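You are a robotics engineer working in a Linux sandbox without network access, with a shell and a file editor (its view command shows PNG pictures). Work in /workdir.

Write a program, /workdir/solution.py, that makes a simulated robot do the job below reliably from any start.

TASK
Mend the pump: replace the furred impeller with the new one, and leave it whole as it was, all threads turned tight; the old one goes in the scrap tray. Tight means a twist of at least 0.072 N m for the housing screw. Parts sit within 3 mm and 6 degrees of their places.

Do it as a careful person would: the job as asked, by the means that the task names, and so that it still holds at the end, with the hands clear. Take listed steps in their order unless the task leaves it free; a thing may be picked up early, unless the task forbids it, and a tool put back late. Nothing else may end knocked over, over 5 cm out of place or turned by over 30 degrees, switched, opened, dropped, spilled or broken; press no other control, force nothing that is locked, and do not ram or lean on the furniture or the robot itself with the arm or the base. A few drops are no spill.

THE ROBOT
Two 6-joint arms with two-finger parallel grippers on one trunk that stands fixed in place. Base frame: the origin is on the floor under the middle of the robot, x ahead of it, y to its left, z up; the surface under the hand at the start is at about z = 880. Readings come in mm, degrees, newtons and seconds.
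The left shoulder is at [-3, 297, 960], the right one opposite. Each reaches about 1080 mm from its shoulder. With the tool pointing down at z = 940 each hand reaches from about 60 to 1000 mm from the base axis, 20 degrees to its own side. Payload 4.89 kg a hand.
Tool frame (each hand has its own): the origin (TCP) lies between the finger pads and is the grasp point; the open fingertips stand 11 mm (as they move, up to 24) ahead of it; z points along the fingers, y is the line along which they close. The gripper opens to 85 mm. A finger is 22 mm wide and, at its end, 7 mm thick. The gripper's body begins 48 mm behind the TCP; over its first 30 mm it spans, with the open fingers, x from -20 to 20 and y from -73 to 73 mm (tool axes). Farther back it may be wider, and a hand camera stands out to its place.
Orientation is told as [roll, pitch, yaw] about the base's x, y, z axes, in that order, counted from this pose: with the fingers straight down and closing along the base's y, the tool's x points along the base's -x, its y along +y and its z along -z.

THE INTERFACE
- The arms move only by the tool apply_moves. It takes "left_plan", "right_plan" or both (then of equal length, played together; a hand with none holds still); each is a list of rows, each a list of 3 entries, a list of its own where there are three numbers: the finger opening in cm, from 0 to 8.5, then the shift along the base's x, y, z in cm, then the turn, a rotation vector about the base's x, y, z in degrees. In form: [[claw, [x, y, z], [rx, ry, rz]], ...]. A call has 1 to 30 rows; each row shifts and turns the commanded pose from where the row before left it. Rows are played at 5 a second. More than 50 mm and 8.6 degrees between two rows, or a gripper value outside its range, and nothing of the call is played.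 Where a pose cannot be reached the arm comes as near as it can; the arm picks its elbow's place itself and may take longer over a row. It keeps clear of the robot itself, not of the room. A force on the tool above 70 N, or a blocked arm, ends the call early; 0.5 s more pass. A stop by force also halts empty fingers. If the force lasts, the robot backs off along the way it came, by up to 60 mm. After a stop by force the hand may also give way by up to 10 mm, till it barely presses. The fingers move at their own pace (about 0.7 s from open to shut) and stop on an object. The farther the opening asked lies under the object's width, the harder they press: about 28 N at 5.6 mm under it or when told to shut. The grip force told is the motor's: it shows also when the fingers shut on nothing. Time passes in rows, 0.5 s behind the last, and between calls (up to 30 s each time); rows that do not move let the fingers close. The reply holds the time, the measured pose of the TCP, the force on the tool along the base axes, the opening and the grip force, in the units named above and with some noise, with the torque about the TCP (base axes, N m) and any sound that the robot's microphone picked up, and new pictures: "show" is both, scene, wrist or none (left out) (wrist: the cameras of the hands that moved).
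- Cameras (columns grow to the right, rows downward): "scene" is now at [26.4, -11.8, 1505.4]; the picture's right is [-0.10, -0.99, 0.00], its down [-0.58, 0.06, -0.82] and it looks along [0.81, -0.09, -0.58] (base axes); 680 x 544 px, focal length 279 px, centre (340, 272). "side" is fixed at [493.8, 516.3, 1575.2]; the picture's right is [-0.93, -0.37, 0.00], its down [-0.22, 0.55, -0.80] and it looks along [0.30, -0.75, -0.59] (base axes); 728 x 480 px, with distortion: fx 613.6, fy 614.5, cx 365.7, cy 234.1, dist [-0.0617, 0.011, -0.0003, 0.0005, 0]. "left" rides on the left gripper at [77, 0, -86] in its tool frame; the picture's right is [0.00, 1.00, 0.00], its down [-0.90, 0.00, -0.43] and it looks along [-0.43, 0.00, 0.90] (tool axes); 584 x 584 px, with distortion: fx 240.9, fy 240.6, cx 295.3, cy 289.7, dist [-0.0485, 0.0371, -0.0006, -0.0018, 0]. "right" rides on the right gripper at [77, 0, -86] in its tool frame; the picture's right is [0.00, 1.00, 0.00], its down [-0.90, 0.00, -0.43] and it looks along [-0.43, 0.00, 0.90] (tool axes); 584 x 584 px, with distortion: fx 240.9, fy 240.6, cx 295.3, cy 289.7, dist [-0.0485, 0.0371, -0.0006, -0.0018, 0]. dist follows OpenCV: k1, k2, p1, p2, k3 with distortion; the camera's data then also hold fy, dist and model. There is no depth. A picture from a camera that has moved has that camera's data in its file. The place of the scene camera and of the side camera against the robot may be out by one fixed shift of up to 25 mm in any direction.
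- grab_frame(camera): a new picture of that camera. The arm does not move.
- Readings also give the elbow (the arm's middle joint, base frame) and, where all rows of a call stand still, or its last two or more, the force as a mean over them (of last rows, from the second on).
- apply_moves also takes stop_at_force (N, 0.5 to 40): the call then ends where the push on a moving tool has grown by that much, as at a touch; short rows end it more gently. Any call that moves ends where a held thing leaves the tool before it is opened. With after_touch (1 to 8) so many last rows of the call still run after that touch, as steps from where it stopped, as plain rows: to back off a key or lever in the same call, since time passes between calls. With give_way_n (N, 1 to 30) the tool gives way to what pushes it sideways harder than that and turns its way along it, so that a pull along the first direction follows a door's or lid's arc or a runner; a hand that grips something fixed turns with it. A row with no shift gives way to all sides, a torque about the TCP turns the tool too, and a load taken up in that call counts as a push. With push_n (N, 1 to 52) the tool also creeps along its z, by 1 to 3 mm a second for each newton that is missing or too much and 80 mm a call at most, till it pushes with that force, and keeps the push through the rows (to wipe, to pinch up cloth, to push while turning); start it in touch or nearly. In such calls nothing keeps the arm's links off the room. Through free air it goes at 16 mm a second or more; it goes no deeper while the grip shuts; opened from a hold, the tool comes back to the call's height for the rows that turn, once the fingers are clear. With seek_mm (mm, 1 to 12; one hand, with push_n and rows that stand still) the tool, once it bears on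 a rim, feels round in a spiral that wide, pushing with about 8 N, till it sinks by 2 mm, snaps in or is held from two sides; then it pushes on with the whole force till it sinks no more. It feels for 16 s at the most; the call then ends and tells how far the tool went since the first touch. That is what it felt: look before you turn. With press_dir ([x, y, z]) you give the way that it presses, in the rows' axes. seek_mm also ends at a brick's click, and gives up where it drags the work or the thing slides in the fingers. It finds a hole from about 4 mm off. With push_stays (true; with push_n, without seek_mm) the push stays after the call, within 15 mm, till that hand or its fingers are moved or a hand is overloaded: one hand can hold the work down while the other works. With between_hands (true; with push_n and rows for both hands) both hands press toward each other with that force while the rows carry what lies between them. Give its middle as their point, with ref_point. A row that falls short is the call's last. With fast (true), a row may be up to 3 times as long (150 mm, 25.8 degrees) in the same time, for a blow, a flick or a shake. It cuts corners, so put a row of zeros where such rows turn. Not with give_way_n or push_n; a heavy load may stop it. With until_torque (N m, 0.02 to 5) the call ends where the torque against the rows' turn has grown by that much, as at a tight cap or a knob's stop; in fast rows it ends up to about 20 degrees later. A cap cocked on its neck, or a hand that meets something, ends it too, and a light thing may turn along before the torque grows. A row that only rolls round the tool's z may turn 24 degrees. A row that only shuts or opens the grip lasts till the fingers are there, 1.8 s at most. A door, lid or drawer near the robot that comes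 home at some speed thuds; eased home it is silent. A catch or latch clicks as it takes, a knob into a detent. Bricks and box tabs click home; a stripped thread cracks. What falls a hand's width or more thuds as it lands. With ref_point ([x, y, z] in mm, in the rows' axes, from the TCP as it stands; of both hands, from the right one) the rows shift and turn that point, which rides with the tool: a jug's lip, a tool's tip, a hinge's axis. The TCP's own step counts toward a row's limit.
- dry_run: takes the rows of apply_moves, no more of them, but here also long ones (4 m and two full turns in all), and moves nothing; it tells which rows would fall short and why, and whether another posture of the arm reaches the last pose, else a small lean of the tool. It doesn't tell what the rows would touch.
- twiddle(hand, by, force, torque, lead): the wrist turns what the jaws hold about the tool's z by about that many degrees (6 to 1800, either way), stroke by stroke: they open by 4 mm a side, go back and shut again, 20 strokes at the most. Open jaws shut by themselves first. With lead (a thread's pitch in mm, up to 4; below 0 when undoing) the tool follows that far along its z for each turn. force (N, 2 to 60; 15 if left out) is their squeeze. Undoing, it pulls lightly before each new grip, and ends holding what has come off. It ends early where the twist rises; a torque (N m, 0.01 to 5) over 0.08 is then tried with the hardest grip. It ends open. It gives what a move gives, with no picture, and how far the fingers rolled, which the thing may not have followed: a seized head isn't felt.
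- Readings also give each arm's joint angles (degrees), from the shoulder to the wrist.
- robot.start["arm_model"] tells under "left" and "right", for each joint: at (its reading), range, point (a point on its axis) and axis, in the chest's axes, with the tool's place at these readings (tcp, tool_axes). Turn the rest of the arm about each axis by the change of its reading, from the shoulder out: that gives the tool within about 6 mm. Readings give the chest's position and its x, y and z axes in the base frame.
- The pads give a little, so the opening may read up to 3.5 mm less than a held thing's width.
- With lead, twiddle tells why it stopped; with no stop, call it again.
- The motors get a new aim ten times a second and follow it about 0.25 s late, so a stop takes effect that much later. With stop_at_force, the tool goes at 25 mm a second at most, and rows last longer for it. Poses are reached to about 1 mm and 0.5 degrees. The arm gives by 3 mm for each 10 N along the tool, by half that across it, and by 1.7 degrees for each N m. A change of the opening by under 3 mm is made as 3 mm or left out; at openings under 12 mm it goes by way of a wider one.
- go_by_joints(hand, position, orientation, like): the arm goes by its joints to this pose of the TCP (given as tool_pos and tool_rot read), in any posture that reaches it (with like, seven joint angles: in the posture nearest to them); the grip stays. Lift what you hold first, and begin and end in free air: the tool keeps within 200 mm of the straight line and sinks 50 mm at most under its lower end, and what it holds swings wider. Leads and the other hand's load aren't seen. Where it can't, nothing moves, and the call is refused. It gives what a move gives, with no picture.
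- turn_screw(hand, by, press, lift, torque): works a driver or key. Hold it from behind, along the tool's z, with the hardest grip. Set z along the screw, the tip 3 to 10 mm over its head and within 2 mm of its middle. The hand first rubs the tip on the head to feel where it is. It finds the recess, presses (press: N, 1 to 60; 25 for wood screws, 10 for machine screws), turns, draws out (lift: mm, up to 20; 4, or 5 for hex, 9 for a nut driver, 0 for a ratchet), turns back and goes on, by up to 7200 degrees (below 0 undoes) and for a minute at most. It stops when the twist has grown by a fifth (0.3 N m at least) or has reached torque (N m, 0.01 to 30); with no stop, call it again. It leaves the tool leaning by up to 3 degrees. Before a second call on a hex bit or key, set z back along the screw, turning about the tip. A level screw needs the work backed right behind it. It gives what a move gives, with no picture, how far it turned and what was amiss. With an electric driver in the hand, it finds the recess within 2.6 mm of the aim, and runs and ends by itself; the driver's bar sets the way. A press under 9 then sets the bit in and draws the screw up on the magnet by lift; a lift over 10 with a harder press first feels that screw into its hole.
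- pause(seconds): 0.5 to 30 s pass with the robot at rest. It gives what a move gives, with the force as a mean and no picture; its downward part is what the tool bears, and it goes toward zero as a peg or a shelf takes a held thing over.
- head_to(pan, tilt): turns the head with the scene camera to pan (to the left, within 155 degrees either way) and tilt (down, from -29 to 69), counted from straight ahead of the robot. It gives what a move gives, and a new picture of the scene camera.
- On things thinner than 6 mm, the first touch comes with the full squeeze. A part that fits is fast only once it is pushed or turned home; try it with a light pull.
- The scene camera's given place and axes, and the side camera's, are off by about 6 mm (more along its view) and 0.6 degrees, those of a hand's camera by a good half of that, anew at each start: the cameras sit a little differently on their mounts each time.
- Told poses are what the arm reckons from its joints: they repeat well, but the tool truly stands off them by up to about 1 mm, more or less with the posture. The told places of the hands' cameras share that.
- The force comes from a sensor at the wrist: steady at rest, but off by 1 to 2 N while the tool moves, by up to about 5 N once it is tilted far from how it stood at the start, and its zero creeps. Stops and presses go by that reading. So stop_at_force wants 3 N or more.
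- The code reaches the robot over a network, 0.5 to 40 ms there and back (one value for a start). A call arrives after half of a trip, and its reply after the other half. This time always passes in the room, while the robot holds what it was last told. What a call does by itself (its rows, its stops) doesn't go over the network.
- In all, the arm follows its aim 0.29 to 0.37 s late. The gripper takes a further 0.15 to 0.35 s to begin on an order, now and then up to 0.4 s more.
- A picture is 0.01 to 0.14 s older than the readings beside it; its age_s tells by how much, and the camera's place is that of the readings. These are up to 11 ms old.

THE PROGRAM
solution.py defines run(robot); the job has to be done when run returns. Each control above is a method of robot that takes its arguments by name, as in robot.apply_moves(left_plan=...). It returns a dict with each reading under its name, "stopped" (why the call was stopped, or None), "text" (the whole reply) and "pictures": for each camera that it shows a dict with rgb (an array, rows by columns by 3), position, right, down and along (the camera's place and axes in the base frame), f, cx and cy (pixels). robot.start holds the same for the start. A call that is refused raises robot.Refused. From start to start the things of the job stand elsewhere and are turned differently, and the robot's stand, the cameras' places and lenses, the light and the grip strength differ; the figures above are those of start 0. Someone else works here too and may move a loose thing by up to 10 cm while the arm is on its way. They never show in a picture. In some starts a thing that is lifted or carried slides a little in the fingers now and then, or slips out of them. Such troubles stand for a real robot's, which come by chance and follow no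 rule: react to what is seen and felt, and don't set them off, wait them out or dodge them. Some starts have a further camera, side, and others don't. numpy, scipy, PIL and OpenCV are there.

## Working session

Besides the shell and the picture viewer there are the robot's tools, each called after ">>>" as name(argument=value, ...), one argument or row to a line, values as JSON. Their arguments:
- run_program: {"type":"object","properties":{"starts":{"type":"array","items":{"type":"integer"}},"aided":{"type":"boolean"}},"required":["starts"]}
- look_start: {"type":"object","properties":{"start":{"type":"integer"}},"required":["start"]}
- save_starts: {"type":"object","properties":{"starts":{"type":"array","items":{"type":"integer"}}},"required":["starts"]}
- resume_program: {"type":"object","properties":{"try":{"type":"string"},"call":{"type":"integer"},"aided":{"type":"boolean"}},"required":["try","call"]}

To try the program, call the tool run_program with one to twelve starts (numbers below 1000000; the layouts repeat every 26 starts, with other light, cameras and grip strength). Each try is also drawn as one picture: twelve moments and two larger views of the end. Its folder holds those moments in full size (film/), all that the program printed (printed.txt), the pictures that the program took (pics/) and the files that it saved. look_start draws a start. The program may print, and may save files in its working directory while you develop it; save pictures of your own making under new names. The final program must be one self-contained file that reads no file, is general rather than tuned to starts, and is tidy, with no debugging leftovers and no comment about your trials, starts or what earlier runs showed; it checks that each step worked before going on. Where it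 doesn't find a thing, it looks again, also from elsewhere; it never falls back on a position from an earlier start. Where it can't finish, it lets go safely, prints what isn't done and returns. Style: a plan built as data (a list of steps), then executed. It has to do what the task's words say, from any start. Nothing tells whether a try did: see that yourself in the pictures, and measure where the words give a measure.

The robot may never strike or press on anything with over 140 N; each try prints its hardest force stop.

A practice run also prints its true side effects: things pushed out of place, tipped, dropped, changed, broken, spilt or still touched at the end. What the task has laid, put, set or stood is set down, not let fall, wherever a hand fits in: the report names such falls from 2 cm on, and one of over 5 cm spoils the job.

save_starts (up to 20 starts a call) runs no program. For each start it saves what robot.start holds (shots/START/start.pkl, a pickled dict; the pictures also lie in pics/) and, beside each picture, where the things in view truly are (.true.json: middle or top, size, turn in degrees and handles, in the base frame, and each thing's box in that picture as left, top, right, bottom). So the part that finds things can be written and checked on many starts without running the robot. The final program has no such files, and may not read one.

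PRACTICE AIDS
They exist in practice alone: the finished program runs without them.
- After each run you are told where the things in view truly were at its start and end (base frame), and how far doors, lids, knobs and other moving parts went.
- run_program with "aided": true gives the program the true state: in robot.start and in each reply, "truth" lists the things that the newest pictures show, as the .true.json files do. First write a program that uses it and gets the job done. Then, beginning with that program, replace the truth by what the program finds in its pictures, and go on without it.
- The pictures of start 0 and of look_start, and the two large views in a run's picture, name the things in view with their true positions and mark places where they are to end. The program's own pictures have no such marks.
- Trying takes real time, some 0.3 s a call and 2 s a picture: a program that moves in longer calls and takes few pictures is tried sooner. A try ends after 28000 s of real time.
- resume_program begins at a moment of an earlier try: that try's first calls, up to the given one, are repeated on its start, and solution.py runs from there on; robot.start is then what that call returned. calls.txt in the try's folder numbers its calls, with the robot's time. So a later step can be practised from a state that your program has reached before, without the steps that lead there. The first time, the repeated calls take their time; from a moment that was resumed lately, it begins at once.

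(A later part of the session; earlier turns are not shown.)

```bash
cd /workdir && cat src/40_motion.py src/50_bench.py
```

```text
# ---------------------------------------------------------------------------
# The arms
# ---------------------------------------------------------------------------

OPEN, SHUT = 85.0, 0.0
SWIFT, CARRY, SLOW = 45.0, 30.0, 8.0  # mm a row
STILL = (np.zeros(3), np.zeros(3))
LEAST_ELBOW = 13.0
LEAST_WIDTH = 6.0  # of anything that is held
PADS, FINGERTIPS = 12.0, 23.0  # ahead of the TCP, when nearly shut


def pointing(direction, yaw):
    """Tool axes: turned by yaw while pointing down, then swung to the direction."""
    return swing(-Z, direction) @ turn(Z * yaw) @ DOWN


def leaning(yaw, lean):
    """Tool axes that point down and, by lean, toward yaw; the fingers close level."""
    return turn(Z * yaw) @ turn(-Y * lean) @ DOWN


def by_its_ends(held):
    return abs(held.R[1, 2]) > 0.7


def on_end(held):
    return abs(held.R[2, 2]) > 0.8


def between_pads(held):
    """A held thing's pose in the tool's frame, with its axis brought midway between the pads."""
    axis, flat = held.R[:, 2], vec(1, 0, 1)
    return held if by_its_ends(held) else Pose(held.p * flat, swing(axis, axis * flat) @ held.R)


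def slid(held, across, outward, swivel):
    """A held thing's pose in the tool's frame after it has slid between the pads."""
    return Pose(vec(across, 0, PADS + outward), turn(Y * swivel)) @ Pose(-Z * PADS) @ held


class Bumped(Trouble):
    """A hand has met something in what was taken for free air."""


class Slid(Trouble):
    """A held thing has moved too far in the fingers to work with."""


class ScrewAmiss(Trouble):
    """A screw still holds where it should be free, or is missing from its hole."""


class Arm:
    """The arm's joints, to tell beforehand what it reaches."""

    def __init__(self, model, chest):
        self.at = np.array(model["at"], float)
        self.limits = np.array(model["range"], float).T
        self.points = chest(model["point"])
        self.axes = np.array(model["axis"], float) @ chest.R.T
        self.tool = chest @ Pose(model["tcp"], np.array(model["tool_axes"], float).T)

    def solve(self, goal):
        """Joint angles for a pose of the tool, or None."""
        angles = self.at.copy()
        for _ in range(50):
            link, points, axes = Pose(), [], []
            for point, axis, change in zip(self.points, self.axes, angles - self.at):
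                points.append(link(point))
                axes.append(link.R @ axis)
                link = link @ Pose().turned(turn(axis * change), point)
            tool = link @ self.tool
            miss = np.r_[goal.p - tool.p, 300 * np.radians(rotvec(goal.R @ tool.R.T))]
            if norm(miss) < 0.3:
                return angles
            slopes = np.vstack([np.cross(axes, tool.p - points).T, 300 * np.array(axes).T])
            step = np.degrees(slopes.T @ np.linalg.solve(slopes @ slopes.T + 100 * np.eye(6), miss))
            angles += step * min(1.0, 20 / np.abs(step).max())
            angles[6] = wrap(angles[6])
            angles[:6] = np.clip(angles, *self.limits)[:6]
        return None

    def reaches(self, *goals, spare=0.0):
        solutions = map(self.solve, goals)
        return all(angles is not None and angles[3] > LEAST_ELBOW + spare for angles in solutions)

    def bearing(self, point):
        """The direction in which the arm reaches out to a point."""
        return heading(point - self.points[0])

    def drawn_in(self, pose):
        """The pose, shifted toward the shoulder as far as it takes to reach it."""
        inward = -turn(Z * self.bearing(pose.p)) @ X
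        for distance in range(0, 400, 5):
            if self.reaches(pose.shifted(distance * inward)):
                return pose.shifted(distance * inward)
        raise Trouble("a place is out of the arm's reach")


def gripper(readings, name):
    """The pose and the opening of a gripper."""
    axes = Rotation.from_euler("xyz", readings[f"{name}_tool_rot"], degrees=True).as_matrix() @ DOWN
    return Pose(readings[f"{name}_tool_pos"], axes), float(readings[f"{name}_opening"])


class Hand:
    """One gripper: what it is told, what it reads and what its camera sees."""

    def __init__(self, robot, name, readings):
        self.robot, self.name, self.readings = robot, name, readings
        chest = Pose(readings["chest position"], np.array(readings["chest axes"], float).T)
        self.arm = Arm(readings["arm_model"][name], chest)
        self.side = 1 if name == "left" else -1
        self.aim = self.pose
        self.claw = min(OPEN, self.opening)
        self.mount = np.zeros(6)  # how its camera sits off the told place
        self.load = self.held = None  # the thing that it holds, and that thing's pose in the tool's frame

    def read(self, what):
        return np.array(self.readings[f"{self.name}_{what}"], float)

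    @property
    def pose(self):
        return gripper(self.readings, self.name)[0]

    @property
    def opening(self):
        return gripper(self.readings, self.name)[1]

    @property
    def force(self):
        return self.read("wrist_force")

    @property
    def twist(self):
        """The torque against a roll about the tool's z axis."""
        return float(-self.read("wrist_torque") @ self.pose.R[:, 2])

    @property
    def wrist(self):
        return float(self.read("joint angles")[6])

    def yaw_of(self, pose):
        """The pose's yaw, counted so that the wrist gets there without passing its end."""
        bearing = self.arm.bearing(pose.p)
        return bearing + wrap(heading(-(swing(pose.R[:, 2], -Z) @ pose.R)[:, 0]) - bearing)

    def steps_to(self, start, goal, pace):
        """Rows (shift, turn) of a straight way."""
        yaws = self.yaw_of(start), self.yaw_of(goal)
        angle = math.hypot(angle_between(start.R[:, 2], goal.R[:, 2]), yaws[1] - yaws[0])
        count = max(1, math.ceil(norm(goal.p - start.p) / pace), math.ceil(angle / min(8.0, pace / 3)))
        while True:
            axes = [pointing(start.R[:, 2] * (1 - t) + goal.R[:, 2] * t, yaws[0] * (1 - t) + yaws[1] * t)
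                    for t in np.linspace(0, 1, count + 1)]
            turns = [rotvec(b @ a.T) for a, b in zip(axes, axes[1:])]
            if max(map(norm, turns)) < 8.5:
                return [((goal.p - start.p) / count, by) for by in turns]
            count += 1

    def check_load(self, gone=False):
        if self.load and (gone or self.opening < LEAST_WIDTH):
            lost, self.load = self.load, None
            lost.fall(self.pose @ self.held)
            raise Trouble(f"the {lost.name} has slipped out of the {self.name} hand")

    def play(self, steps, **options):
        """Play rows, rounded to tenths so that no error adds up; gives why they were stopped, or None."""
        self.check_load()
        rows = np.diff(np.round(np.cumsum(steps, axis=0), 1), axis=0, prepend=0)
        for first in range(0, len(rows), 30):
            plan = []
            for shift, by in rows[first:first + 30]:
                plan.append([self.claw / 10, (shift / 10).tolist(), by.tolist()])
                self.aim = Pose(self.aim.p + shift, turn(by) @ self.aim.R)
            extra = {key: value for key, value in options.items() if first + 30 >= len(rows) or key != "show"}
            self.readings.update(self.robot.apply_moves(**{f"{self.name}_plan": plan}, **extra))
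            if self.readings["stopped"]:
                self.aim = self.pose
                log('   STOP', self.name, self.readings['t'], self.readings['stopped'][:150])  #D
            self.check_load("left the tool" in str(self.readings["stopped"]))
            if self.readings["stopped"]:
                return self.readings["stopped"]
        return None

    def way(self, goals, pace):
        starts = (self.aim,) + tuple(goals)
        return [step for start, goal in zip(starts, goals) for step in self.steps_to(start, goal, pace)]

    def move(self, *goals, pace=SWIFT, claw=None, rest=0, **options):
        """Go through the poses in free air."""
        self.claw = self.claw if claw is None else claw
        stopped = self.play(self.way(goals, pace) + [STILL] * rest, **options)
        if stopped:
            raise Bumped(f"the {self.name} hand was stopped on its way: {stopped}")
        if norm(self.pose.p - self.aim.p) > 6:
            self.aim = self.pose
            raise Trouble(f"the {self.name} hand fell short of its goal")

    def settle(self, goal, pace=CARRY):
        """Go to a pose and take out what the arm is left off it."""
        self.move(goal, pace=pace, rest=2)
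        for _ in range(2):
            if norm(self.pose.p - goal.p) < 0.4 and norm(rotvec(self.pose.R @ goal.R.T)) < 0.15:
                break
            self.aim = self.pose
            self.move(goal, rest=2)
        self.aim = self.pose

    def sink_to(self, level):
        """Go down in short steps; tells whether the tool has got to that level without catching on anything."""
        force = self.force
        for _ in range(30):
            if self.play([(-0.7 * Z, np.zeros(3)), STILL, STILL]):
                raise Trouble(f"the {self.name} hand was stopped in a short step")
            log('      sink', self.pose.p - level * Z, self.force - force)  #D
            if self.pose.p[2] < level or self.force[2] - force[2] > 1.6:
                break
        return self.pose.p[2] < level

    def ease_down(self, seat, top, bottom, gap):
        """Lower the load gently, between two heights over its seat.
        Where it catches, try again a little aside, yielding to the push and the twist that were felt."""
        for k in range(16):
            rise = seat.p[2] + top - self.aim.p[2]
            if rise > 0.5:
                self.move(self.aim.shifted(Z * rise), pace=3.0)
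            self.settle(seat.shifted(Z * top + turn(Z * 137.5 * k) @ X * gap * math.sqrt(k)), pace=SLOW)
            force, torque = self.force, self.read("wrist_torque")
            through = self.sink_to(seat.p[2] + bottom)
            push, twist = self.force - force, self.read("wrist_torque") - torque
            log('      ease', k, through, self.pose.p - seat.p, push, twist)  #D
            if through:
                return
            if self.pose.p[2] - seat.p[2] > (top + bottom) / 2:
                seat = Pose(seat.p + 0.15 * push * FLAT, turn(Z * np.clip(5 * twist[2], -0.6, 0.6)) @ seat.R)
        raise Trouble(f"the {self.load.name} does not go down on its seat")

    def feel(self, shift, force=5.0, pace=4.0):
        """Move till the tool meets something; tells whether it did."""
        start = self.aim
        if not self.play(self.way([start.shifted(shift)], pace), stop_at_force=force):
            return False
        self.aim = start.shifted(unit(shift) * ((self.pose.p - start.p) @ unit(shift)))
        return True

    def draw_up(self, height):
        """Lift what is gripped, without forcing it; tells whether it has come free."""
        start = self.aim
        if all(self.feel(start.p + Z * height - self.aim.p, force, 3.0) for force in (4.5, 6.0)):
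            self.move(start, pace=SLOW)
            return False
        return True

    def about(self, point, steps, **options):
        """Play rows that shift and turn a point that is fixed in the tool's frame."""
        goal = self.aim(point) + sum(shift for shift, _ in steps)
        stopped = self.play(steps, ref_point=[float(v) for v in self.aim.R @ point], **options)
        if not stopped:
            self.aim = self.aim.shifted(goal - self.aim(point))
        return stopped

    def take_up(self, thing, pose):
        self.load, self.held = thing, between_pads(self.pose.inverse() @ pose)

    def shut(self):
        self.claw = SHUT
        self.play([STILL])
        self.play([STILL])
        st(self, 'grip')  #D
        return self.opening

    def grip(self, width):
        """Shut the fingers on something about that wide."""
        if abs(self.shut() - width) > 4.0:
            raise Trouble(f"the {self.name} hand has not got hold")

    def release(self, claw):
        self.load, self.claw = None, claw
        self.play([STILL])
        if self.opening < claw - 6:
            self.play([STILL] * 3)

    def look(self, *goals, pace=SWIFT, claw=None):
        """Go through the poses, come to rest and take a picture."""
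        self.move(*goals, pace=pace, claw=claw, rest=2 if goals else 1, show="wrist")
        return self.view()

    def view(self):
        save(self)  #D
        return View(self.readings["pictures"][self.name], self.pose.p, self.mount,
                    [gripper(self.readings, name) for name in ("left", "right")])

    def sight_load(self, view, slip):
        """The load's pose in the tool's frame as the hand's own camera shows it, and how well that fits."""
        pads, guess = Pose(Z * PADS), slid(self.held, *slip)
        start = view.pose.inverse() @ self.pose

        def held(x):
            return pads.nudged(x) @ pads.inverse() @ guess

        shape = self.load.shape_in_hand(view, self.pose @ guess)
        x, (share,) = fit([(view, shape, lambda x: start @ held(x))], self.load.slide, self.load.reaches)
        return between_pads(held(x)), share - 0.01 * slip[1]

    def follow_load(self, view):
        """Take note if a picture shows that the load has slid in the fingers."""
        load = self.load
        for slips in load.slips:
            seen, share = max((self.sight_load(view, slip) for slip in slips), key=lambda found: found[1])
            jump = np.linalg.norm(seen(load.outline) - self.held(load.outline), axis=1).max()
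            log('      in hand', load.name, 'jump', jump, seen(Z * load.height) - self.held(Z * load.height), seen.p - self.held.p, (self.held.inverse() @ seen).yaw, 'pad', seen(Z * 61)[0], share)  #D
            if share > load.seen_in_grip:
                self.held = seen if jump > load.least_slide else self.held
                return
        raise Slid(f"the {load.name} has moved in the fingers")


def backed(pose, distance):
    return pose.shifted(-distance * pose.R[:, 2])


def sighting(target, distance, axes, pixel_down=-0.15):
    """The tool's pose from which its camera sees the target a little over the picture's middle."""
    way = axes @ CAMERA.R @ unit(vec(0, pixel_down, 1))
    return Pose(target - distance * way - axes @ CAMERA.p, axes)


# ---------------------------------------------------------------------------
# The bench: where things are, and ways between them
# ---------------------------------------------------------------------------

SIDES = (1, -1)  # left and right
HEADROOM = 14.0
MARGINS = (8.0, 4.0, 0.0)  # round the hand: the widest that can be had is kept
FENCE = 150.0  # the hands keep before this line behind the pump, unless a thing has fallen there
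# Looks for a thing: how far round its last place to search, from how far, at what yaw, and how far aside.
SEARCHES = ((110, 230, 45, 0), (110, 230, -45, 0), (260, 400, 0, 0), (110, 230, 0, 0), (260, 400, 50, 0),
            (260, 400, -50, 0), (260, 400, 0, 250), (260, 400, 0, -250))


def fits_in(tool, width, claw, obstacles, margin):
    """Whether a hand at that pose keeps clear of the obstacles as it shuts from claw to width."""
    points = tool.inverse()(obstacles)
    near_camera = np.linalg.norm(points - CAMERA.p, axis=-1) < 26 + margin
    return not (in_gripper(points, claw, margin) | in_gripper(points, width, margin) | near_camera).any()


def rough_mount(views):
    """How a hand's camera is shifted on its mount, from where it sees the open fingers."""
    best = (0.0, np.zeros(6))
    for shift in product(range(-8, 9, 4), range(-8, 9, 4), (-5, 5)):
        start = vec(*shift, 0, 0, 0)
        x, shares = fit([(view, fingers_shape, lambda x: CAMERA.nudged(start + x).inverse()) for view in views],
                        vec(5, 5, 5, 0, 0, 0), (12, 9, 7, 5, 3, 2))
        best = max(best, (np.mean(shares), start + x), key=lambda found: found[0])
    return best[1]


class Bench:
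    """The main hand does the work; the helper passes the screwdriver and holds it meanwhile."""

    def __init__(self, robot):
        self.robot = robot
        self.readings = dict(robot.start)
        self.left, self.right = (Hand(robot, name, self.readings) for name in ("left", "right"))
        self.main, self.helper = self.right, self.left
        self.board = self.pump = None
        self.overview = []  # pictures of the whole board
        self.headroom = HEADROOM
        self.housing = Housing()
        self.strainer = SmallPart("strainer", strainer_shape, STRAINER, 45, 27)
        self.old = Impeller("furred impeller", ANY, (0.0, 0.495))
        self.new = Impeller("new impeller", LIGHT, (0.485, 0.72))
        self.tray = Tray()
        self.driver = Driver()
        self.screws = {side: Screw() for side in SIDES}

    def other(self, hand):
        return self.left if hand is self.right else self.right

    def hand_on(self, side):
        return self.left if side > 0 else self.right

    def standing(self):
        things = (self.housing, self.strainer, self.old, self.new, self.tray, self.driver)
        return [thing for thing in things if thing.pose and thing not in (self.left.load, self.right.load)]

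    def obstacles(self, but):
        """Points on the motor, on the board's fixtures, on the things that stand about, and on the fence."""
        motor = [rectangle(*FLANGE_HALF, z, gap=6.0)[:, :3] for z in (0, -15, -30, -45)] + [np.array(PINS)]
        behind = max(FENCE, self.board.inverse()(but.hull())[:, 0].max() + 40)
        fence = [line((behind + z / 4, -300, z), (behind + z / 4, 300, z), X, gap=15.0)[:, :3] for z in range(0, 200, 20)]
        fixtures = [rectangle(*half, 0.0)[:, :3] + middle for middle, half in FIXTURES]
        points = [self.pump(np.vstack(motor)), self.board(np.vstack(fence + fixtures))]
        points += [thing.hull() for thing in self.standing()
                   if thing is not but and (not isinstance(but, Part) or norm((thing.pose.p - self.pump.p)[:2]) > 10)]
        return np.vstack(points)

    def clear_height(self, hand):
        """The height of the TCP at which the hand passes over everything, even with a part hanging by its top."""
        tops = [thing.hull()[:, 2].max() for thing in self.standing()]
        top = max(tops + [self.board.p[2] + PLATE_TOP + SHAFT_TOP])
        return top + self.headroom + FINGERTIPS + (hand.load.height if isinstance(hand.load, Part) else 0)

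    def way_over(self, hand, goal, height=None):
        """Poses that lead the hand up, across and down to a goal."""
        height = height or self.clear_height(hand)
        return [hand.arm.drawn_in(pose.shifted(Z * (height - pose.p[2])))
                for pose in (hand.aim, goal) if pose.p[2] < height - 1] + [goal]

    def park(self, hand):
        place = Pose((610, 370 * hand.side, 1170), DOWN)
        if norm(hand.aim.p - place.p) > 3:
            hand.move(*self.way_over(hand, place) if self.board else [place], pace=CARRY if hand.load else SWIFT)

    def look_at(self, hand, target, distance, yaw):
        """A picture from above; yaw counts from the direction in which the arm reaches out."""
        lean = 30 if target[2] > self.pump.p[2] + INLET_TOP else 0
        pose = sighting(target, distance, leaning(hand.arm.bearing(target) + yaw, lean))
        pose.p[2] = max(pose.p[2], self.clear_height(hand))
        return hand.look(*self.way_over(hand, hand.arm.drawn_in(pose)), claw=None if hand.load else OPEN)

    def find_board(self):
        """Find the board roughly with the head's camera, and choose the main hand."""
        self.park(self.left)
        self.park(self.right)
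        for pan, tilt in ((0, 40), (30, 40), (-30, 40), (0, 55), (0, 28)):
            view = View(self.robot.head_to(pan=pan, tilt=tilt)["pictures"]["scene"])
            ahead = view.pose.R[:, 2]
            middle = view.pose.p + ahead * (TABLE_TOP + BOARD_THICK - view.pose.p[2]) / ahead[2]
            guess = scan(view, board_shape, Pose(middle), yaws(4, 44), 400, 10.0)[0]
            board, share = fit_pose([view], board_shape, guess, vec(20, 20, 20, 1, 1, 5))
            log('board', board.p, board.yaw, share)  #D
            if share > 0.6:
                self.board = upright((*board.p[:2], middle[2]), board.yaw)
                self.housing.pose = self.pump = self.board.shifted(Z * PLATE_TOP)
                self.main, self.helper = (self.right, self.left) if board.p[1] < 5 else (self.left, self.right)
                return
        raise Trouble("the pump's board is not in sight")

    def calibrate(self, hand):
        """Find how the hand's camera sits, from its own fingers, the board and the housing."""
        self.park(self.other(hand))
        hand.mount = np.zeros(6)
        views = [self.look_at(hand, self.board(Z * 60), 340, 0)]
        guess = scan(views[0], board_shape, self.board, yaws(1.5, 7), 80, 4.0)[0]
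        views += [self.look_at(hand, guess(Z * 60), 260, yaw * hand.side) for yaw in (-60, 60)]
        rough, terms = rough_mount(views), []
        guess = guess.shifted(views[0].told.R @ rough[:3])
        for view in views:
            def board_seen(x, view=view):
                return view.told.nudged(rough + x[:6]).inverse() @ guess.nudged(x[6:12])
            terms += [(view, board_shape, board_seen),
                      (view, housing_shape, lambda x, seen=board_seen: seen(x) @ Pose(Z * PLATE_TOP).nudged(x[12:])),
                      (view, fingers_shape, lambda x: CAMERA.nudged(rough + x[:6]).inverse())]
        x, shares = fit(terms, [4, 4, 4, 0.4, 0.4, 0.4, 10, 10, 10, 0.1, 0.1, 5, 2, 2, 0, 0, 0, 2],
                        (16, 12, 9, 7, 5, 4, 3, 2, 1.5, 1.5))
        log('calib', hand.name, guess.p - self.board.p, rough, x, np.array(shares))  #D
        board = guess.nudged(x[6:12])
        self.board = upright(board.p, board.yaw)
        if np.reshape(shares, (3, 3)).mean(axis=0).min() < SEEN:
            raise Trouble(f"the {hand.name} camera does not see the pump on its board")
        hand.mount = rough + x[:6]
        self.housing.pose = self.pump = self.board @ Pose(Z * PLATE_TOP).nudged(x[12:])
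        self.overview = views
        for view in views:
            view.pose = view.told.nudged(hand.mount)

    def note_places(self):
        """Find the loose things in the pictures of the whole board; a closer look follows before each is used."""
        self.strainer.pose = self.old.pose = self.pump
        for thing, side in ((self.new, -1), (self.driver, -1), (self.tray, 1)):
            place = self.board(vec(-10, 150 * side, 0))
            pose, share = max((thing.detect(view, place, 130) for view in self.overview), key=lambda found: found[1])
            thing.pose = pose if share >= SEEN else Pose(place, thing.lying)
            log('noted', thing.name, pose.p - self.board.p, pose.yaw, share)  #D

    def locate(self, thing, hand):
        """Find a thing, first where it was and then farther afield; gives a picture with it near the middle."""
        for span, distance, yaw, aside in SEARCHES:
            for _ in range(2):
                place, target = thing.pose.p, thing.pose(thing.middle)
                if span > 200:
                    place = target = self.board(vec(-50, target[1] - self.board.p[1] + aside, -BOARD_THICK / 2))
                view = self.look_at(hand, target, distance, yaw * -hand.side)
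                pose, share = thing.fit([view], thing.pose, thing.spread)
                if share < 0.65:
                    pose, share = thing.detect(view, place, span)
                if share < SEEN and isinstance(thing, Part):
                    pose, share = thing.detect(view, self.pump.p, 50)
                if share < SEEN:
                    break
                thing.pose = pose
                if distance < 300 and norm(pose(thing.middle) - target) < 30:
                    return view
                span, distance = SEARCHES[0][:2]
        raise Trouble(f"the {thing.name} is not to be found")

    def confirm(self, thing, views):
        """Fix a thing's pose from pictures taken from different sides."""
        spread = np.where(thing.spread > 0, 6.0, 0)
        pose, share = thing.fit(views, thing.pose, spread)
        if share < 0.8 * SEEN:
            pose, _ = fit_pose(views, thing.boldest, thing.pose, 3 * spread, (24, 18, 14, 10, 8, 6, 4, 3))
            pose, share = thing.fit(views, pose, spread)
        if share < 0.8 * SEEN:
            raise Trouble(f"the {thing.name} is no longer where it was seen")
        floors = self.board.p[2] + vec(-BOARD_THICK, 0, PLATE_TOP)
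        floor = floors[np.argmin(np.abs(floors - pose.p[2]))]
        if pose.tilt < 3 and abs(floor - pose.p[2]) < 4:
            pose, _ = thing.fit(views, upright((*pose.p[:2], floor), pose.yaw), LEVEL)
        thing.pose = pose

    def free_place(self, thing, hand, aside):
        """A bare spot on the table before the board, about that far to the left of the pump."""
        front, half = BOARD_MIDDLE[0] - BOARD_HALF[0], np.array(thing.footprint) + 5
        wanted = vec(front - half[0] - 10, aside, -BOARD_THICK)
        grid = np.stack(np.broadcast_arrays(np.arange(front - 200, front, 2.0)[:, None],
                                            np.arange(-270, 270, 2.0)[None, :], -BOARD_THICK), -1)
        target = self.board(wanted)
        for yaw in (0, 30, -30):
            view = self.look_at(hand, target, 380, self.board.yaw - hand.arm.bearing(target) + yaw)
            pixels = view.pixels(self.board(grid))
            picture = np.log(np.maximum(view.colours(pixels), 0) + 20)
            rough = cv2.morphologyEx(picture, cv2.MORPH_GRADIENT, np.ones((3, 3))).max(axis=2) > 0.16
            off = picture - np.median(picture[-40:].reshape(-1, 3), axis=0)
            bare = ~rough & (np.abs(off.mean(axis=2)) < 0.6) & (np.ptp(off, axis=2) < 0.2) & view.inside(pixels)
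            for screw in self.screws.values():
                if screw.pose:
                    bare &= np.linalg.norm(self.board(grid) - screw.pose(screw.middle), axis=-1) > 18
            room = cv2.erode(bare.astype(np.uint8), np.ones(np.ceil(half).astype(int)), borderValue=0) > 0
            cv2.imwrite(f'free{_n[0]}.png', np.vstack([view.colours(pixels)[..., ::-1], np.dstack([bare * 255, room * 255, rough * 255])]))  #D
            spots = grid[room]
            if len(spots):
                spot = spots[np.argmin(np.linalg.norm(spots - wanted, axis=1))]
                log('place', thing.name, spot)  #D
                return upright(self.board(spot), self.pump.yaw)
        raise Trouble(f"there is no free place for the {thing.name}")
```

```bash
cd /workdir && cat src/60_screws.py
```

```text
# ---------------------------------------------------------------------------
# The screwdriver and the screws
# ---------------------------------------------------------------------------

# Where along the driver it is gripped. From behind, the handle's end rests on the gripper's palm.
ON_COLLAR, ON_GRIP, FROM_BEHIND = 86.0, 42.0, 49.3
WIDTHS = {ON_COLLAR: 27.0, ON_GRIP: 31.5, FROM_BEHIND: 29.0}
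ROUND_HANDLE = 46.0  # the opening that passes round the handle
LEFT_ROLL = -60.0  # of the left hand's grip against the right one's, when the driver passes between them
OVER_SCREW, FREE_SCREW, TIGHT_SCREW = 21.0, 12.0, 6.8  # heights of the tip over the motor's face
ROUND_BOWL = ((0, 72, 0), (50, 62, 8), (74, 20, 12))  # the tip's way from one side to the back: x, y, lean
STROKE, PRESS, LIFT = 280.0, 3.3, 6.3
THREAD_STROKES, MOST_STROKES = 9, 24  # a stroke takes a screw three quarters round
TIGHT, SLACK = 0.14, 0.03  # N m


def driver_grip(driver, along, like, depth=6.0):
    """The tool's pose on the driver, near the axes like: from behind, or across it with the camera toward the tip."""
    if along == FROM_BEHIND:
        return Pose(driver(Z * along), swing(like[:, 2], driver.R[:, 2]) @ like)
    return backed(Pose(driver(Z * along), swing(like[:, 0], driver.R[:, 2]) @ like), depth)


def across(direction, like):
    """Tool axes with x along the direction, and z as near to like as that leaves it."""
    y = unit(np.cross(like, direction))
    return np.array([direction, y, np.cross(direction, y)]).T


class Screwing(Bench):
    def __init__(self, robot):
        super().__init__(robot)
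        self.along = None  # where the driver is gripped now
        self.grip_in_doubt = False
        self.driver_home, self.driver_is_home = None, True
        self.screw = self.recess = None  # the screw in work, and the height of the recess in its head
        self.strokes_to_go = dict.fromkeys(SIDES, THREAD_STROKES)  # till the screw on each side is out

    @property
    def holder(self):
        return next((hand for hand in (self.left, self.right) if hand.load is self.driver), None)

    def nearer_hand(self, point):
        return self.right if point[1] < 60 else self.left

    def usual_grip(self, hand):
        """Where a hand must hold the driver across for it to pass into the main hand from behind."""
        return ON_GRIP if hand is self.main else ON_COLLAR

    def grip_for_pick(self, nearer):
        """With which hand, where along it and at what pose the loose driver can be gripped."""
        driver, obstacles = self.driver.pose, self.obstacles(self.driver)
        axis, hands = driver.R[:, 2], (nearer, self.other(nearer))
        for hand, like in (*zip(hands, hands), *zip(hands, hands[::-1])):
            along = self.usual_grip(like)
            best = across(axis, -Z if axis[2] > -0.7 else turn(Z * hand.arm.bearing(driver.p)) @ X)
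            for margin, roll in product(MARGINS, sorted(range(-60, 61, 15), key=abs)):
                tool = driver_grip(driver, along, turn(axis * roll) @ best, 12.5)
                if tool.R[2, 2] < 0.15 and fits_in(tool, WIDTHS[along], ROUND_HANDLE, obstacles, margin) \
                        and hand.arm.reaches(tool, tool.shifted(Z * 20), backed(tool, 30)):
                    return hand, along, tool
        raise Trouble("no hand can get at the screwdriver")

    def pick_driver(self):
        hand = self.nearer_hand(self.driver.pose(self.driver.middle))
        self.park(self.other(hand))
        far = self.locate(self.driver, hand)
        hand, along, tool = self.grip_for_pick(hand)
        self.park(self.other(hand))
        near = hand.look(*self.way_over(hand, hand.arm.drawn_in(backed(tool, 80))), claw=ROUND_HANDLE)
        self.confirm(self.driver, [far, near])
        tr(self.readings, 'screwdriver')  #D
        self.driver_home = self.driver_home or self.driver.pose
        tool = driver_grip(self.driver.pose, along, tool.R, 12.5)
        hand.settle(backed(tool, 40))
        if hand.feel(tool.p - hand.aim.p, 8) and norm(hand.pose.p - tool.p) > 6:
            raise Trouble("the fingers met something on their way to the screwdriver")
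        hand.grip(WIDTHS[along])
        hand.take_up(self.driver, self.driver.pose)
        self.along, self.driver_is_home = along, False
        hand.move(hand.aim.shifted(Z * 20), pace=SLOW)
        rise = self.pump.p[2] + INLET_TOP + 40 - min(hand.aim(hand.held(end))[2] for end in (0 * TIP, TIP))
        hand.move(hand.arm.drawn_in(hand.aim.shifted(Z * rise)), pace=CARRY)

    def carry_driver(self, goal):
        """Take the held driver to a pose of the hand, over the pump if that is in the way."""
        hand = self.holder
        poses, over = (hand.aim, goal), []
        sides = [(pose.p - self.pump.p)[1] for pose in poses]
        if max(sides) > -55 and min(sides) < 55:
            for pose in poses:
                rise = self.pump.p[2] + INLET_TOP + 40 - min(pose(hand.held(end))[2] for end in (0 * TIP, TIP))
                over += [hand.arm.drawn_in(pose.shifted(Z * rise))] if rise > 2 else []
        hand.move(*over, goal, pace=CARRY)

    def measure_driver(self):
        """See how the driver sits in the hand: held across, with both hands' cameras."""
        hand = self.holder
        if self.along == FROM_BEHIND:
            return hand.follow_load(hand.look())
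        views = [hand.look(), self.other(hand).look()]
        best, most = None, 0.3 * SEEN
        for slip in sorted(product(range(-16, 17, 8), (0, 8), range(-25, 26, 5)), key=norm):
            pose, share = fit_pose(views, driver_shape, hand.pose @ slid(hand.held, *slip), vec(4, 4, 4, 3, 3, 0),
                                   self.driver.reaches)
            if share > most + 0.05:
                best, most = pose, share
            if most > SEEN - norm(slip) / 150:
                break
        if not best:
            raise Trouble("the screwdriver is not to be made out in the hand")
        before = hand.held  #D
        hand.held = hand.pose.inverse() @ best
        log('held', hand.name, hand.held.p, hand.held(TIP), 'moved', hand.held(TIP) - before(TIP), most)  #D

    def show_driver(self, along):
        """Hold the driver out to the other hand, low over the board; gives that hand's pose to grip it there."""
        giver, taker, side = self.holder, self.other(self.holder), self.helper.side
        if FROM_BEHIND in (along, self.along):
            axes = {self.helper: pointing(unit(vec(0, -side, -1)), -90 * side),
                    self.main: pointing(unit(vec(0, side, -1)), 0)}
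            place = self.pump.p + vec(-20, 135 * side, 78)
        else:
            axes = {hand: turn(X * -60 * hand.side) @ DOWN for hand in (giver, taker)}
            place = self.pump.p + vec(-20, 135 * side, 130)
        if self.along == FROM_BEHIND:
            self.round_bowl(side)
        giving = Pose(place - axes[giver] @ giver.held(Z * ON_COLLAR), axes[giver])
        if angle_between(giver.aim.R[:, 2], giving.R[:, 2]) > 10 or norm(giver.aim.p - giving.p) > 30:
            self.park(taker)
        self.carry_driver(giving)
        waiting = backed(driver_grip(giving @ giver.held, along, axes[taker]), 105 if along == FROM_BEHIND else 75)
        if along == FROM_BEHIND:
            waiting = waiting.turned(turn(waiting.R[:, 1] * -30), place)
        taker.move(backed(waiting, 75), waiting, claw=54, rest=1)
        self.measure_driver()
        return driver_grip(giver.pose @ giver.held, along, axes[taker])

    def grip_flats(self, hand, closing):
        """Set the palm on the handle's end and grip its two flats; where the opening is too wide, try other rolls.
        Unrolled, the fingers would close along the heading closing in the driver's frame."""
        giver = self.holder
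        if not hand.feel(hand.aim.R[:, 2] * 11, 3.5, 2.0):
            raise Trouble("the palm has not met the screwdriver")
        start, driver = hand.aim, giver.pose @ giver.held
        for miss in (0, 30, -30, 60, -60, 90):
            if miss:
                hand.release(54)
                roll = wrap(90 + miss - closing, 180) - wrap(90 - closing, 180)
                hand.move(start.turned(turn(driver.R[:, 2] * roll), driver.p), rest=1)
            if abs(hand.shut() - WIDTHS[FROM_BEHIND]) < 2.2:
                giver.held = giver.held.nudged(vec(0, 0, 0, 0, 0, miss))
                return
        raise Trouble(f"the {hand.name} hand has not got hold")

    def hand_over(self, along, roll=0.0):
        """The other hand takes the driver. A hand behind it rolls, so that it grips the handle's two flats
        and so that the driver comes back to the board the same way up."""
        giver, taker = self.holder, self.other(self.holder)
        goal = self.show_driver(along)
        driver = giver.pose @ giver.held
        closing = heading(driver.R.T @ goal.R[:, 1])
        if along == FROM_BEHIND:
            goal = backed(goal.turned(turn(driver.R[:, 2] * wrap(90 - closing, 180)), driver.p), 5)
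        elif self.along == FROM_BEHIND:
            giver.move(giver.aim.turned(turn(driver.R[:, 2] * wrap(closing - roll, 180)), driver.p), rest=1)
        log('closing', closing)  #D
        taker.settle(backed(goal, 60))
        if taker.feel(goal.p - taker.aim.p, 8, SLOW):
            raise Trouble("the hand met something on its way to the screwdriver")
        if along == FROM_BEHIND:
            self.grip_flats(taker, closing)
        else:
            taker.grip(WIDTHS[along])
        driver, retreat = giver.pose @ giver.held, 105 if self.along == FROM_BEHIND else 75
        giver.release(54)
        taker.take_up(self.driver, driver)
        log('taken', taker.held.p, taker.held(TIP))  #D
        if along == FROM_BEHIND:
            taker.held.p[2] = -FROM_BEHIND
        self.along, self.grip_in_doubt = along, False
        giver.move(backed(giver.aim, retreat), pace=15)
        giver.move(backed(giver.aim, 70))

    def ready_driver(self):
        """Get the driver into the main hand, from behind."""
        if not self.holder:
            self.pick_driver()
        if self.along == self.usual_grip(self.other(self.holder)):
            self.return_driver()
            self.pick_driver()
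        if self.holder is self.main and (self.along != FROM_BEHIND or self.grip_in_doubt):
            self.hand_over(ON_COLLAR)
        if self.holder is self.helper:
            self.hand_over(FROM_BEHIND)
        self.park(self.helper)

    def return_driver(self):
        if self.driver_is_home:
            return
        if not self.holder:
            self.pick_driver()
        if self.along == FROM_BEHIND:
            self.hand_over(ON_COLLAR, LEFT_ROLL if self.helper is self.left else 0.0)
        if self.holder is self.left:
            self.hand_over(ON_GRIP if self.along == ON_COLLAR else ON_COLLAR)
        hand, home = self.right, self.driver_home
        self.park(self.left)
        roll = heading(home.R.T @ -Z) - heading(hand.held.R[2])
        down = home.nudged(vec(0, 0, 0, 0, 0, roll)) @ hand.held.inverse()
        log('roll', roll)  #D
        self.carry_driver(hand.arm.drawn_in(down.shifted(vec(0, -20, 90))))
        hand.move(down.shifted(Z * 20), pace=15)
        if not hand.feel(-Z * 32, 4, 2.5):
            raise Trouble("the screwdriver has not met the board")
        self.driver.pose = home
        hand.release(ROUND_HANDLE)
        hand.move(backed(hand.aim, 45), pace=SLOW)
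        self.locate(self.driver, hand)
        self.driver_is_home = all(norm((self.driver.pose(end) - home(end))[:2]) < 25 for end in (0 * TIP, TIP))
        if not self.driver_is_home:
            raise Trouble("the screwdriver has not stayed in its place")

    def make_free(self, hand):
        """Put the driver away and clear the other hand out of this one's way."""
        self.return_driver()
        self.park(self.other(hand))

    def driver_at(self, point, least_lean=0.0):
        """The main hand's pose that has the tip at a point of the pump's frame, as upright as the arm reaches."""
        hand, tip = self.main, self.pump(point)
        for lean in np.arange(least_lean, least_lean + 14, 0.25):
            axes = pointing(leaning(hand.arm.bearing(tip), lean)[:, 2], 0)
            pose = Pose(tip - axes @ hand.held(TIP), axes)
            if hand.arm.reaches(pose):
                return pose
        raise Trouble("the screw is out of reach")

    def round_bowl(self, side):
        """Bring the driver to that side of the pump, going round the back, away from the table's edge."""
        if self.tip()[1] * side < 0:
            way = [(x, -y * side, lean) for x, y, lean in ROUND_BOWL]
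            way += [(x, y * side, lean) for x, y, lean in ROUND_BOWL[::-1]]
            self.main.move(*(self.driver_at(vec(x, y, OVER_SCREW + 10), lean) for x, y, lean in way), pace=20)

    def tip(self):
        """The driver's tip in the pump's frame."""
        return self.pump.inverse()(self.main.pose(self.main.held(TIP)))

    def at_tip(self, steps, **options):
        return self.main.about(self.main.held(TIP), steps, **options)

    def tip_to(self, height):
        """Rows that take the aim for the tip to that height."""
        rise = self.pump.p[2] + height - self.main.aim(self.main.held(TIP))[2]
        return [(Z * rise / 2, np.zeros(3))] * 2 + [STILL]

    def rolls(self, angle, most=23.5):
        """Rows that roll the driver. Round a tip that is off the tool's axis they must be shorter."""
        most = min(most, math.degrees(1.4 / max(1.0, norm(self.main.held(TIP)[:2]))))
        count = math.ceil(abs(angle) / max(most, 8.0))
        return [(np.zeros(3), self.main.aim.R[:, 2] * angle / max(1, count))] * count

    def centre_tip(self, rows):
        """Play the rows, see how the driver sits and where the pump has shifted, and centre the tip over the screw."""
        hand = self.main
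        self.at_tip(rows + [STILL] * 2, show="wrist")
        view = hand.view()
        hand.follow_load(view)
        pump, share = fit_pose([view], housing_shape, self.pump, vec(1, 1, 0, 0, 0, 0.5))
        log('      pump', pump.p - self.pump.p, pump.yaw, share, 'tip', self.main.held(TIP))  #D
        if share > SEEN:
            self.housing.pose = self.pump = pump
        if abs(hand.held(Z * (FROM_BEHIND + PADS))[0]) > 6.5:
            raise Slid("the screwdriver has slid too far in the grip")
        for _ in range(3):
            miss = self.pump.R @ (self.screw - self.tip()) * FLAT
            if norm(miss) < 0.6:
                break
            self.at_tip([(miss, np.zeros(3))] + [STILL] * 2)

    def press_tip(self):
        """Press the tip into the screw, feeling for it first if its height is not known."""
        if not self.recess:
            if not self.main.feel(-Z * (self.tip()[2] - 3), 3.5, pace=2.0) or self.tip()[2] < FLANGE_THICK + 1:
                raise ScrewAmiss("the screwdriver's tip has not met the screw")
            log('contact', self.tip())  #D
            self.recess = self.tip()[2] - 1.2
        self.at_tip(self.tip_to(self.recess - PRESS))

    def straighten(self):
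        """Turn a driver that has slid askew back between the pads, by moving the hand while the screw holds the tip."""
        hand = self.main
        self.press_tip()
        off = hand.held(TIP)[0]
        slack = hand.aim.R[:, 0] * math.copysign(2.0, off)
        hand.play([((hand.aim.R[:, 0] * off + slack) / 3, np.zeros(3))] * 3 + [STILL, (-slack, np.zeros(3))])
        st(hand, 'straightened')  #D
        hand.held = slid(hand.held, 0, 0, -math.degrees(off / (hand.held(TIP)[2] - PADS)))

    def wind_back(self, way):
        """Lift the tip, roll back to where a stroke begins, and stand the driver straight over the screw."""
        hand = self.main
        lift = self.tip_to(self.recess + LIFT) if self.recess else self.tip_to(OVER_SCREW)
        self.centre_tip(lift + self.rolls(hand.side * hand.wrist - way * STROKE / 2))
        for _ in range(3):
            if abs(hand.held(TIP)[0]) < 3.5:
                return
            self.straighten()
            self.centre_tip(self.tip_to(self.recess + LIFT))
        raise Trouble("the screwdriver does not sit straight in the hand")

    def stroke(self, rows, **options):
        """Press the tip into the screw and roll; tells whether a torque has ended the stroke.
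        The recess's height is forgotten if the tip is not in it."""
        hand = self.main
        zero = hand.force[2]
        self.press_tip()
        stopped = self.at_tip(rows, **options)
        log('  stroke', self.readings['t'], self.tip() - self.screw, hand.force, hand.twist, hand.opening)  #D
        off = self.tip() - self.screw
        seated = norm(off[:2]) < 3 and off[2] > FLANGE_THICK and (stopped or hand.force[2] - zero > 2.5)
        self.recess = self.tip()[2] if seated else None
        return bool(stopped)

    @contextmanager
    def at_screw(self, side):
        """Bring the driver over the screw on that side, and lift it off afterwards."""
        hand = self.main
        self.ready_driver()
        self.screw, self.recess = SCREWS[0] * side, None
        self.round_bowl(side)
        beside = vec(0, ROUND_BOWL[0][1] * side, OVER_SCREW + 10)
        try:
            hand.move(self.driver_at(beside), self.driver_at(self.screw + Z * OVER_SCREW), pace=20)
            self.centre_tip([])
            yield
        finally:
            if hand.load:
                clear = [(self.pump.R @ vec(-5, 6 * side, 0), np.zeros(3))] * 2
                self.at_tip(self.tip_to(OVER_SCREW) + clear + self.rolls(hand.yaw_of(hand.aim)) + [STILL])
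                hand.aim = hand.pose
                hand.move(self.driver_at(beside), pace=20)
            tr(self.robot.grab_frame(camera='scene'), 'housing screw')  #D

    def undo(self, side):
        """Turn a screw out of its thread; it stays standing in its hole."""
        with self.at_screw(side):
            for _ in range(MOST_STROKES):
                self.wind_back(-1)
                if not self.stroke(self.rolls(-STROKE), until_torque=0.3) and self.recess:
                    self.strokes_to_go[side] -= 1
                    if self.strokes_to_go[side] <= 0 and self.recess > FREE_SCREW - 1.5:
                        return
            raise Trouble("the screw does not come up")

    def is_tight(self, zero):
        """Turn on in small steps and feel whether the screw resists enough."""
        self.press_tip()
        for _ in range(10):
            self.at_tip(self.rolls(4) + [STILL] * 3)
            log('   twist', self.main.twist - zero, self.tip(), self.main.force, self.main.opening)  #D
            if self.main.twist - zero > TIGHT:
                return True
        return False

    def unbind(self, zero):
        """Take the twist off and draw the tip out; bound in the screw, it would lift the pump."""
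        hand = self.main
        for _ in range(12):
            if hand.twist - zero < SLACK:
                self.at_tip(self.tip_to(self.recess))
                if not hand.feel(Z * LIFT, 4.5, 2.0):
                    return
                self.press_tip()
            self.at_tip(self.rolls(-3) + [STILL] * 3)
            log('   twist back', self.main.twist - zero, self.tip(), self.main.force, self.main.opening)  #D

    def tighten(self, side):
        with self.at_screw(side):
            for _ in range(MOST_STROKES):
                self.wind_back(1)
                zero = self.main.twist
                far = self.recess and self.recess > TIGHT_SCREW + 1.5
                stopped = self.stroke(self.rolls(STROKE, 23.5 if far else 10), until_torque=0.07)
                if stopped and self.recess:
                    tight = self.is_tight(zero)
                    self.unbind(zero)
                    if tight and self.recess > TIGHT_SCREW + 2:
                        raise Trouble("the screw jams before it is home")
                    if tight:
                        return
            raise Trouble("the screw does not come tight")
```

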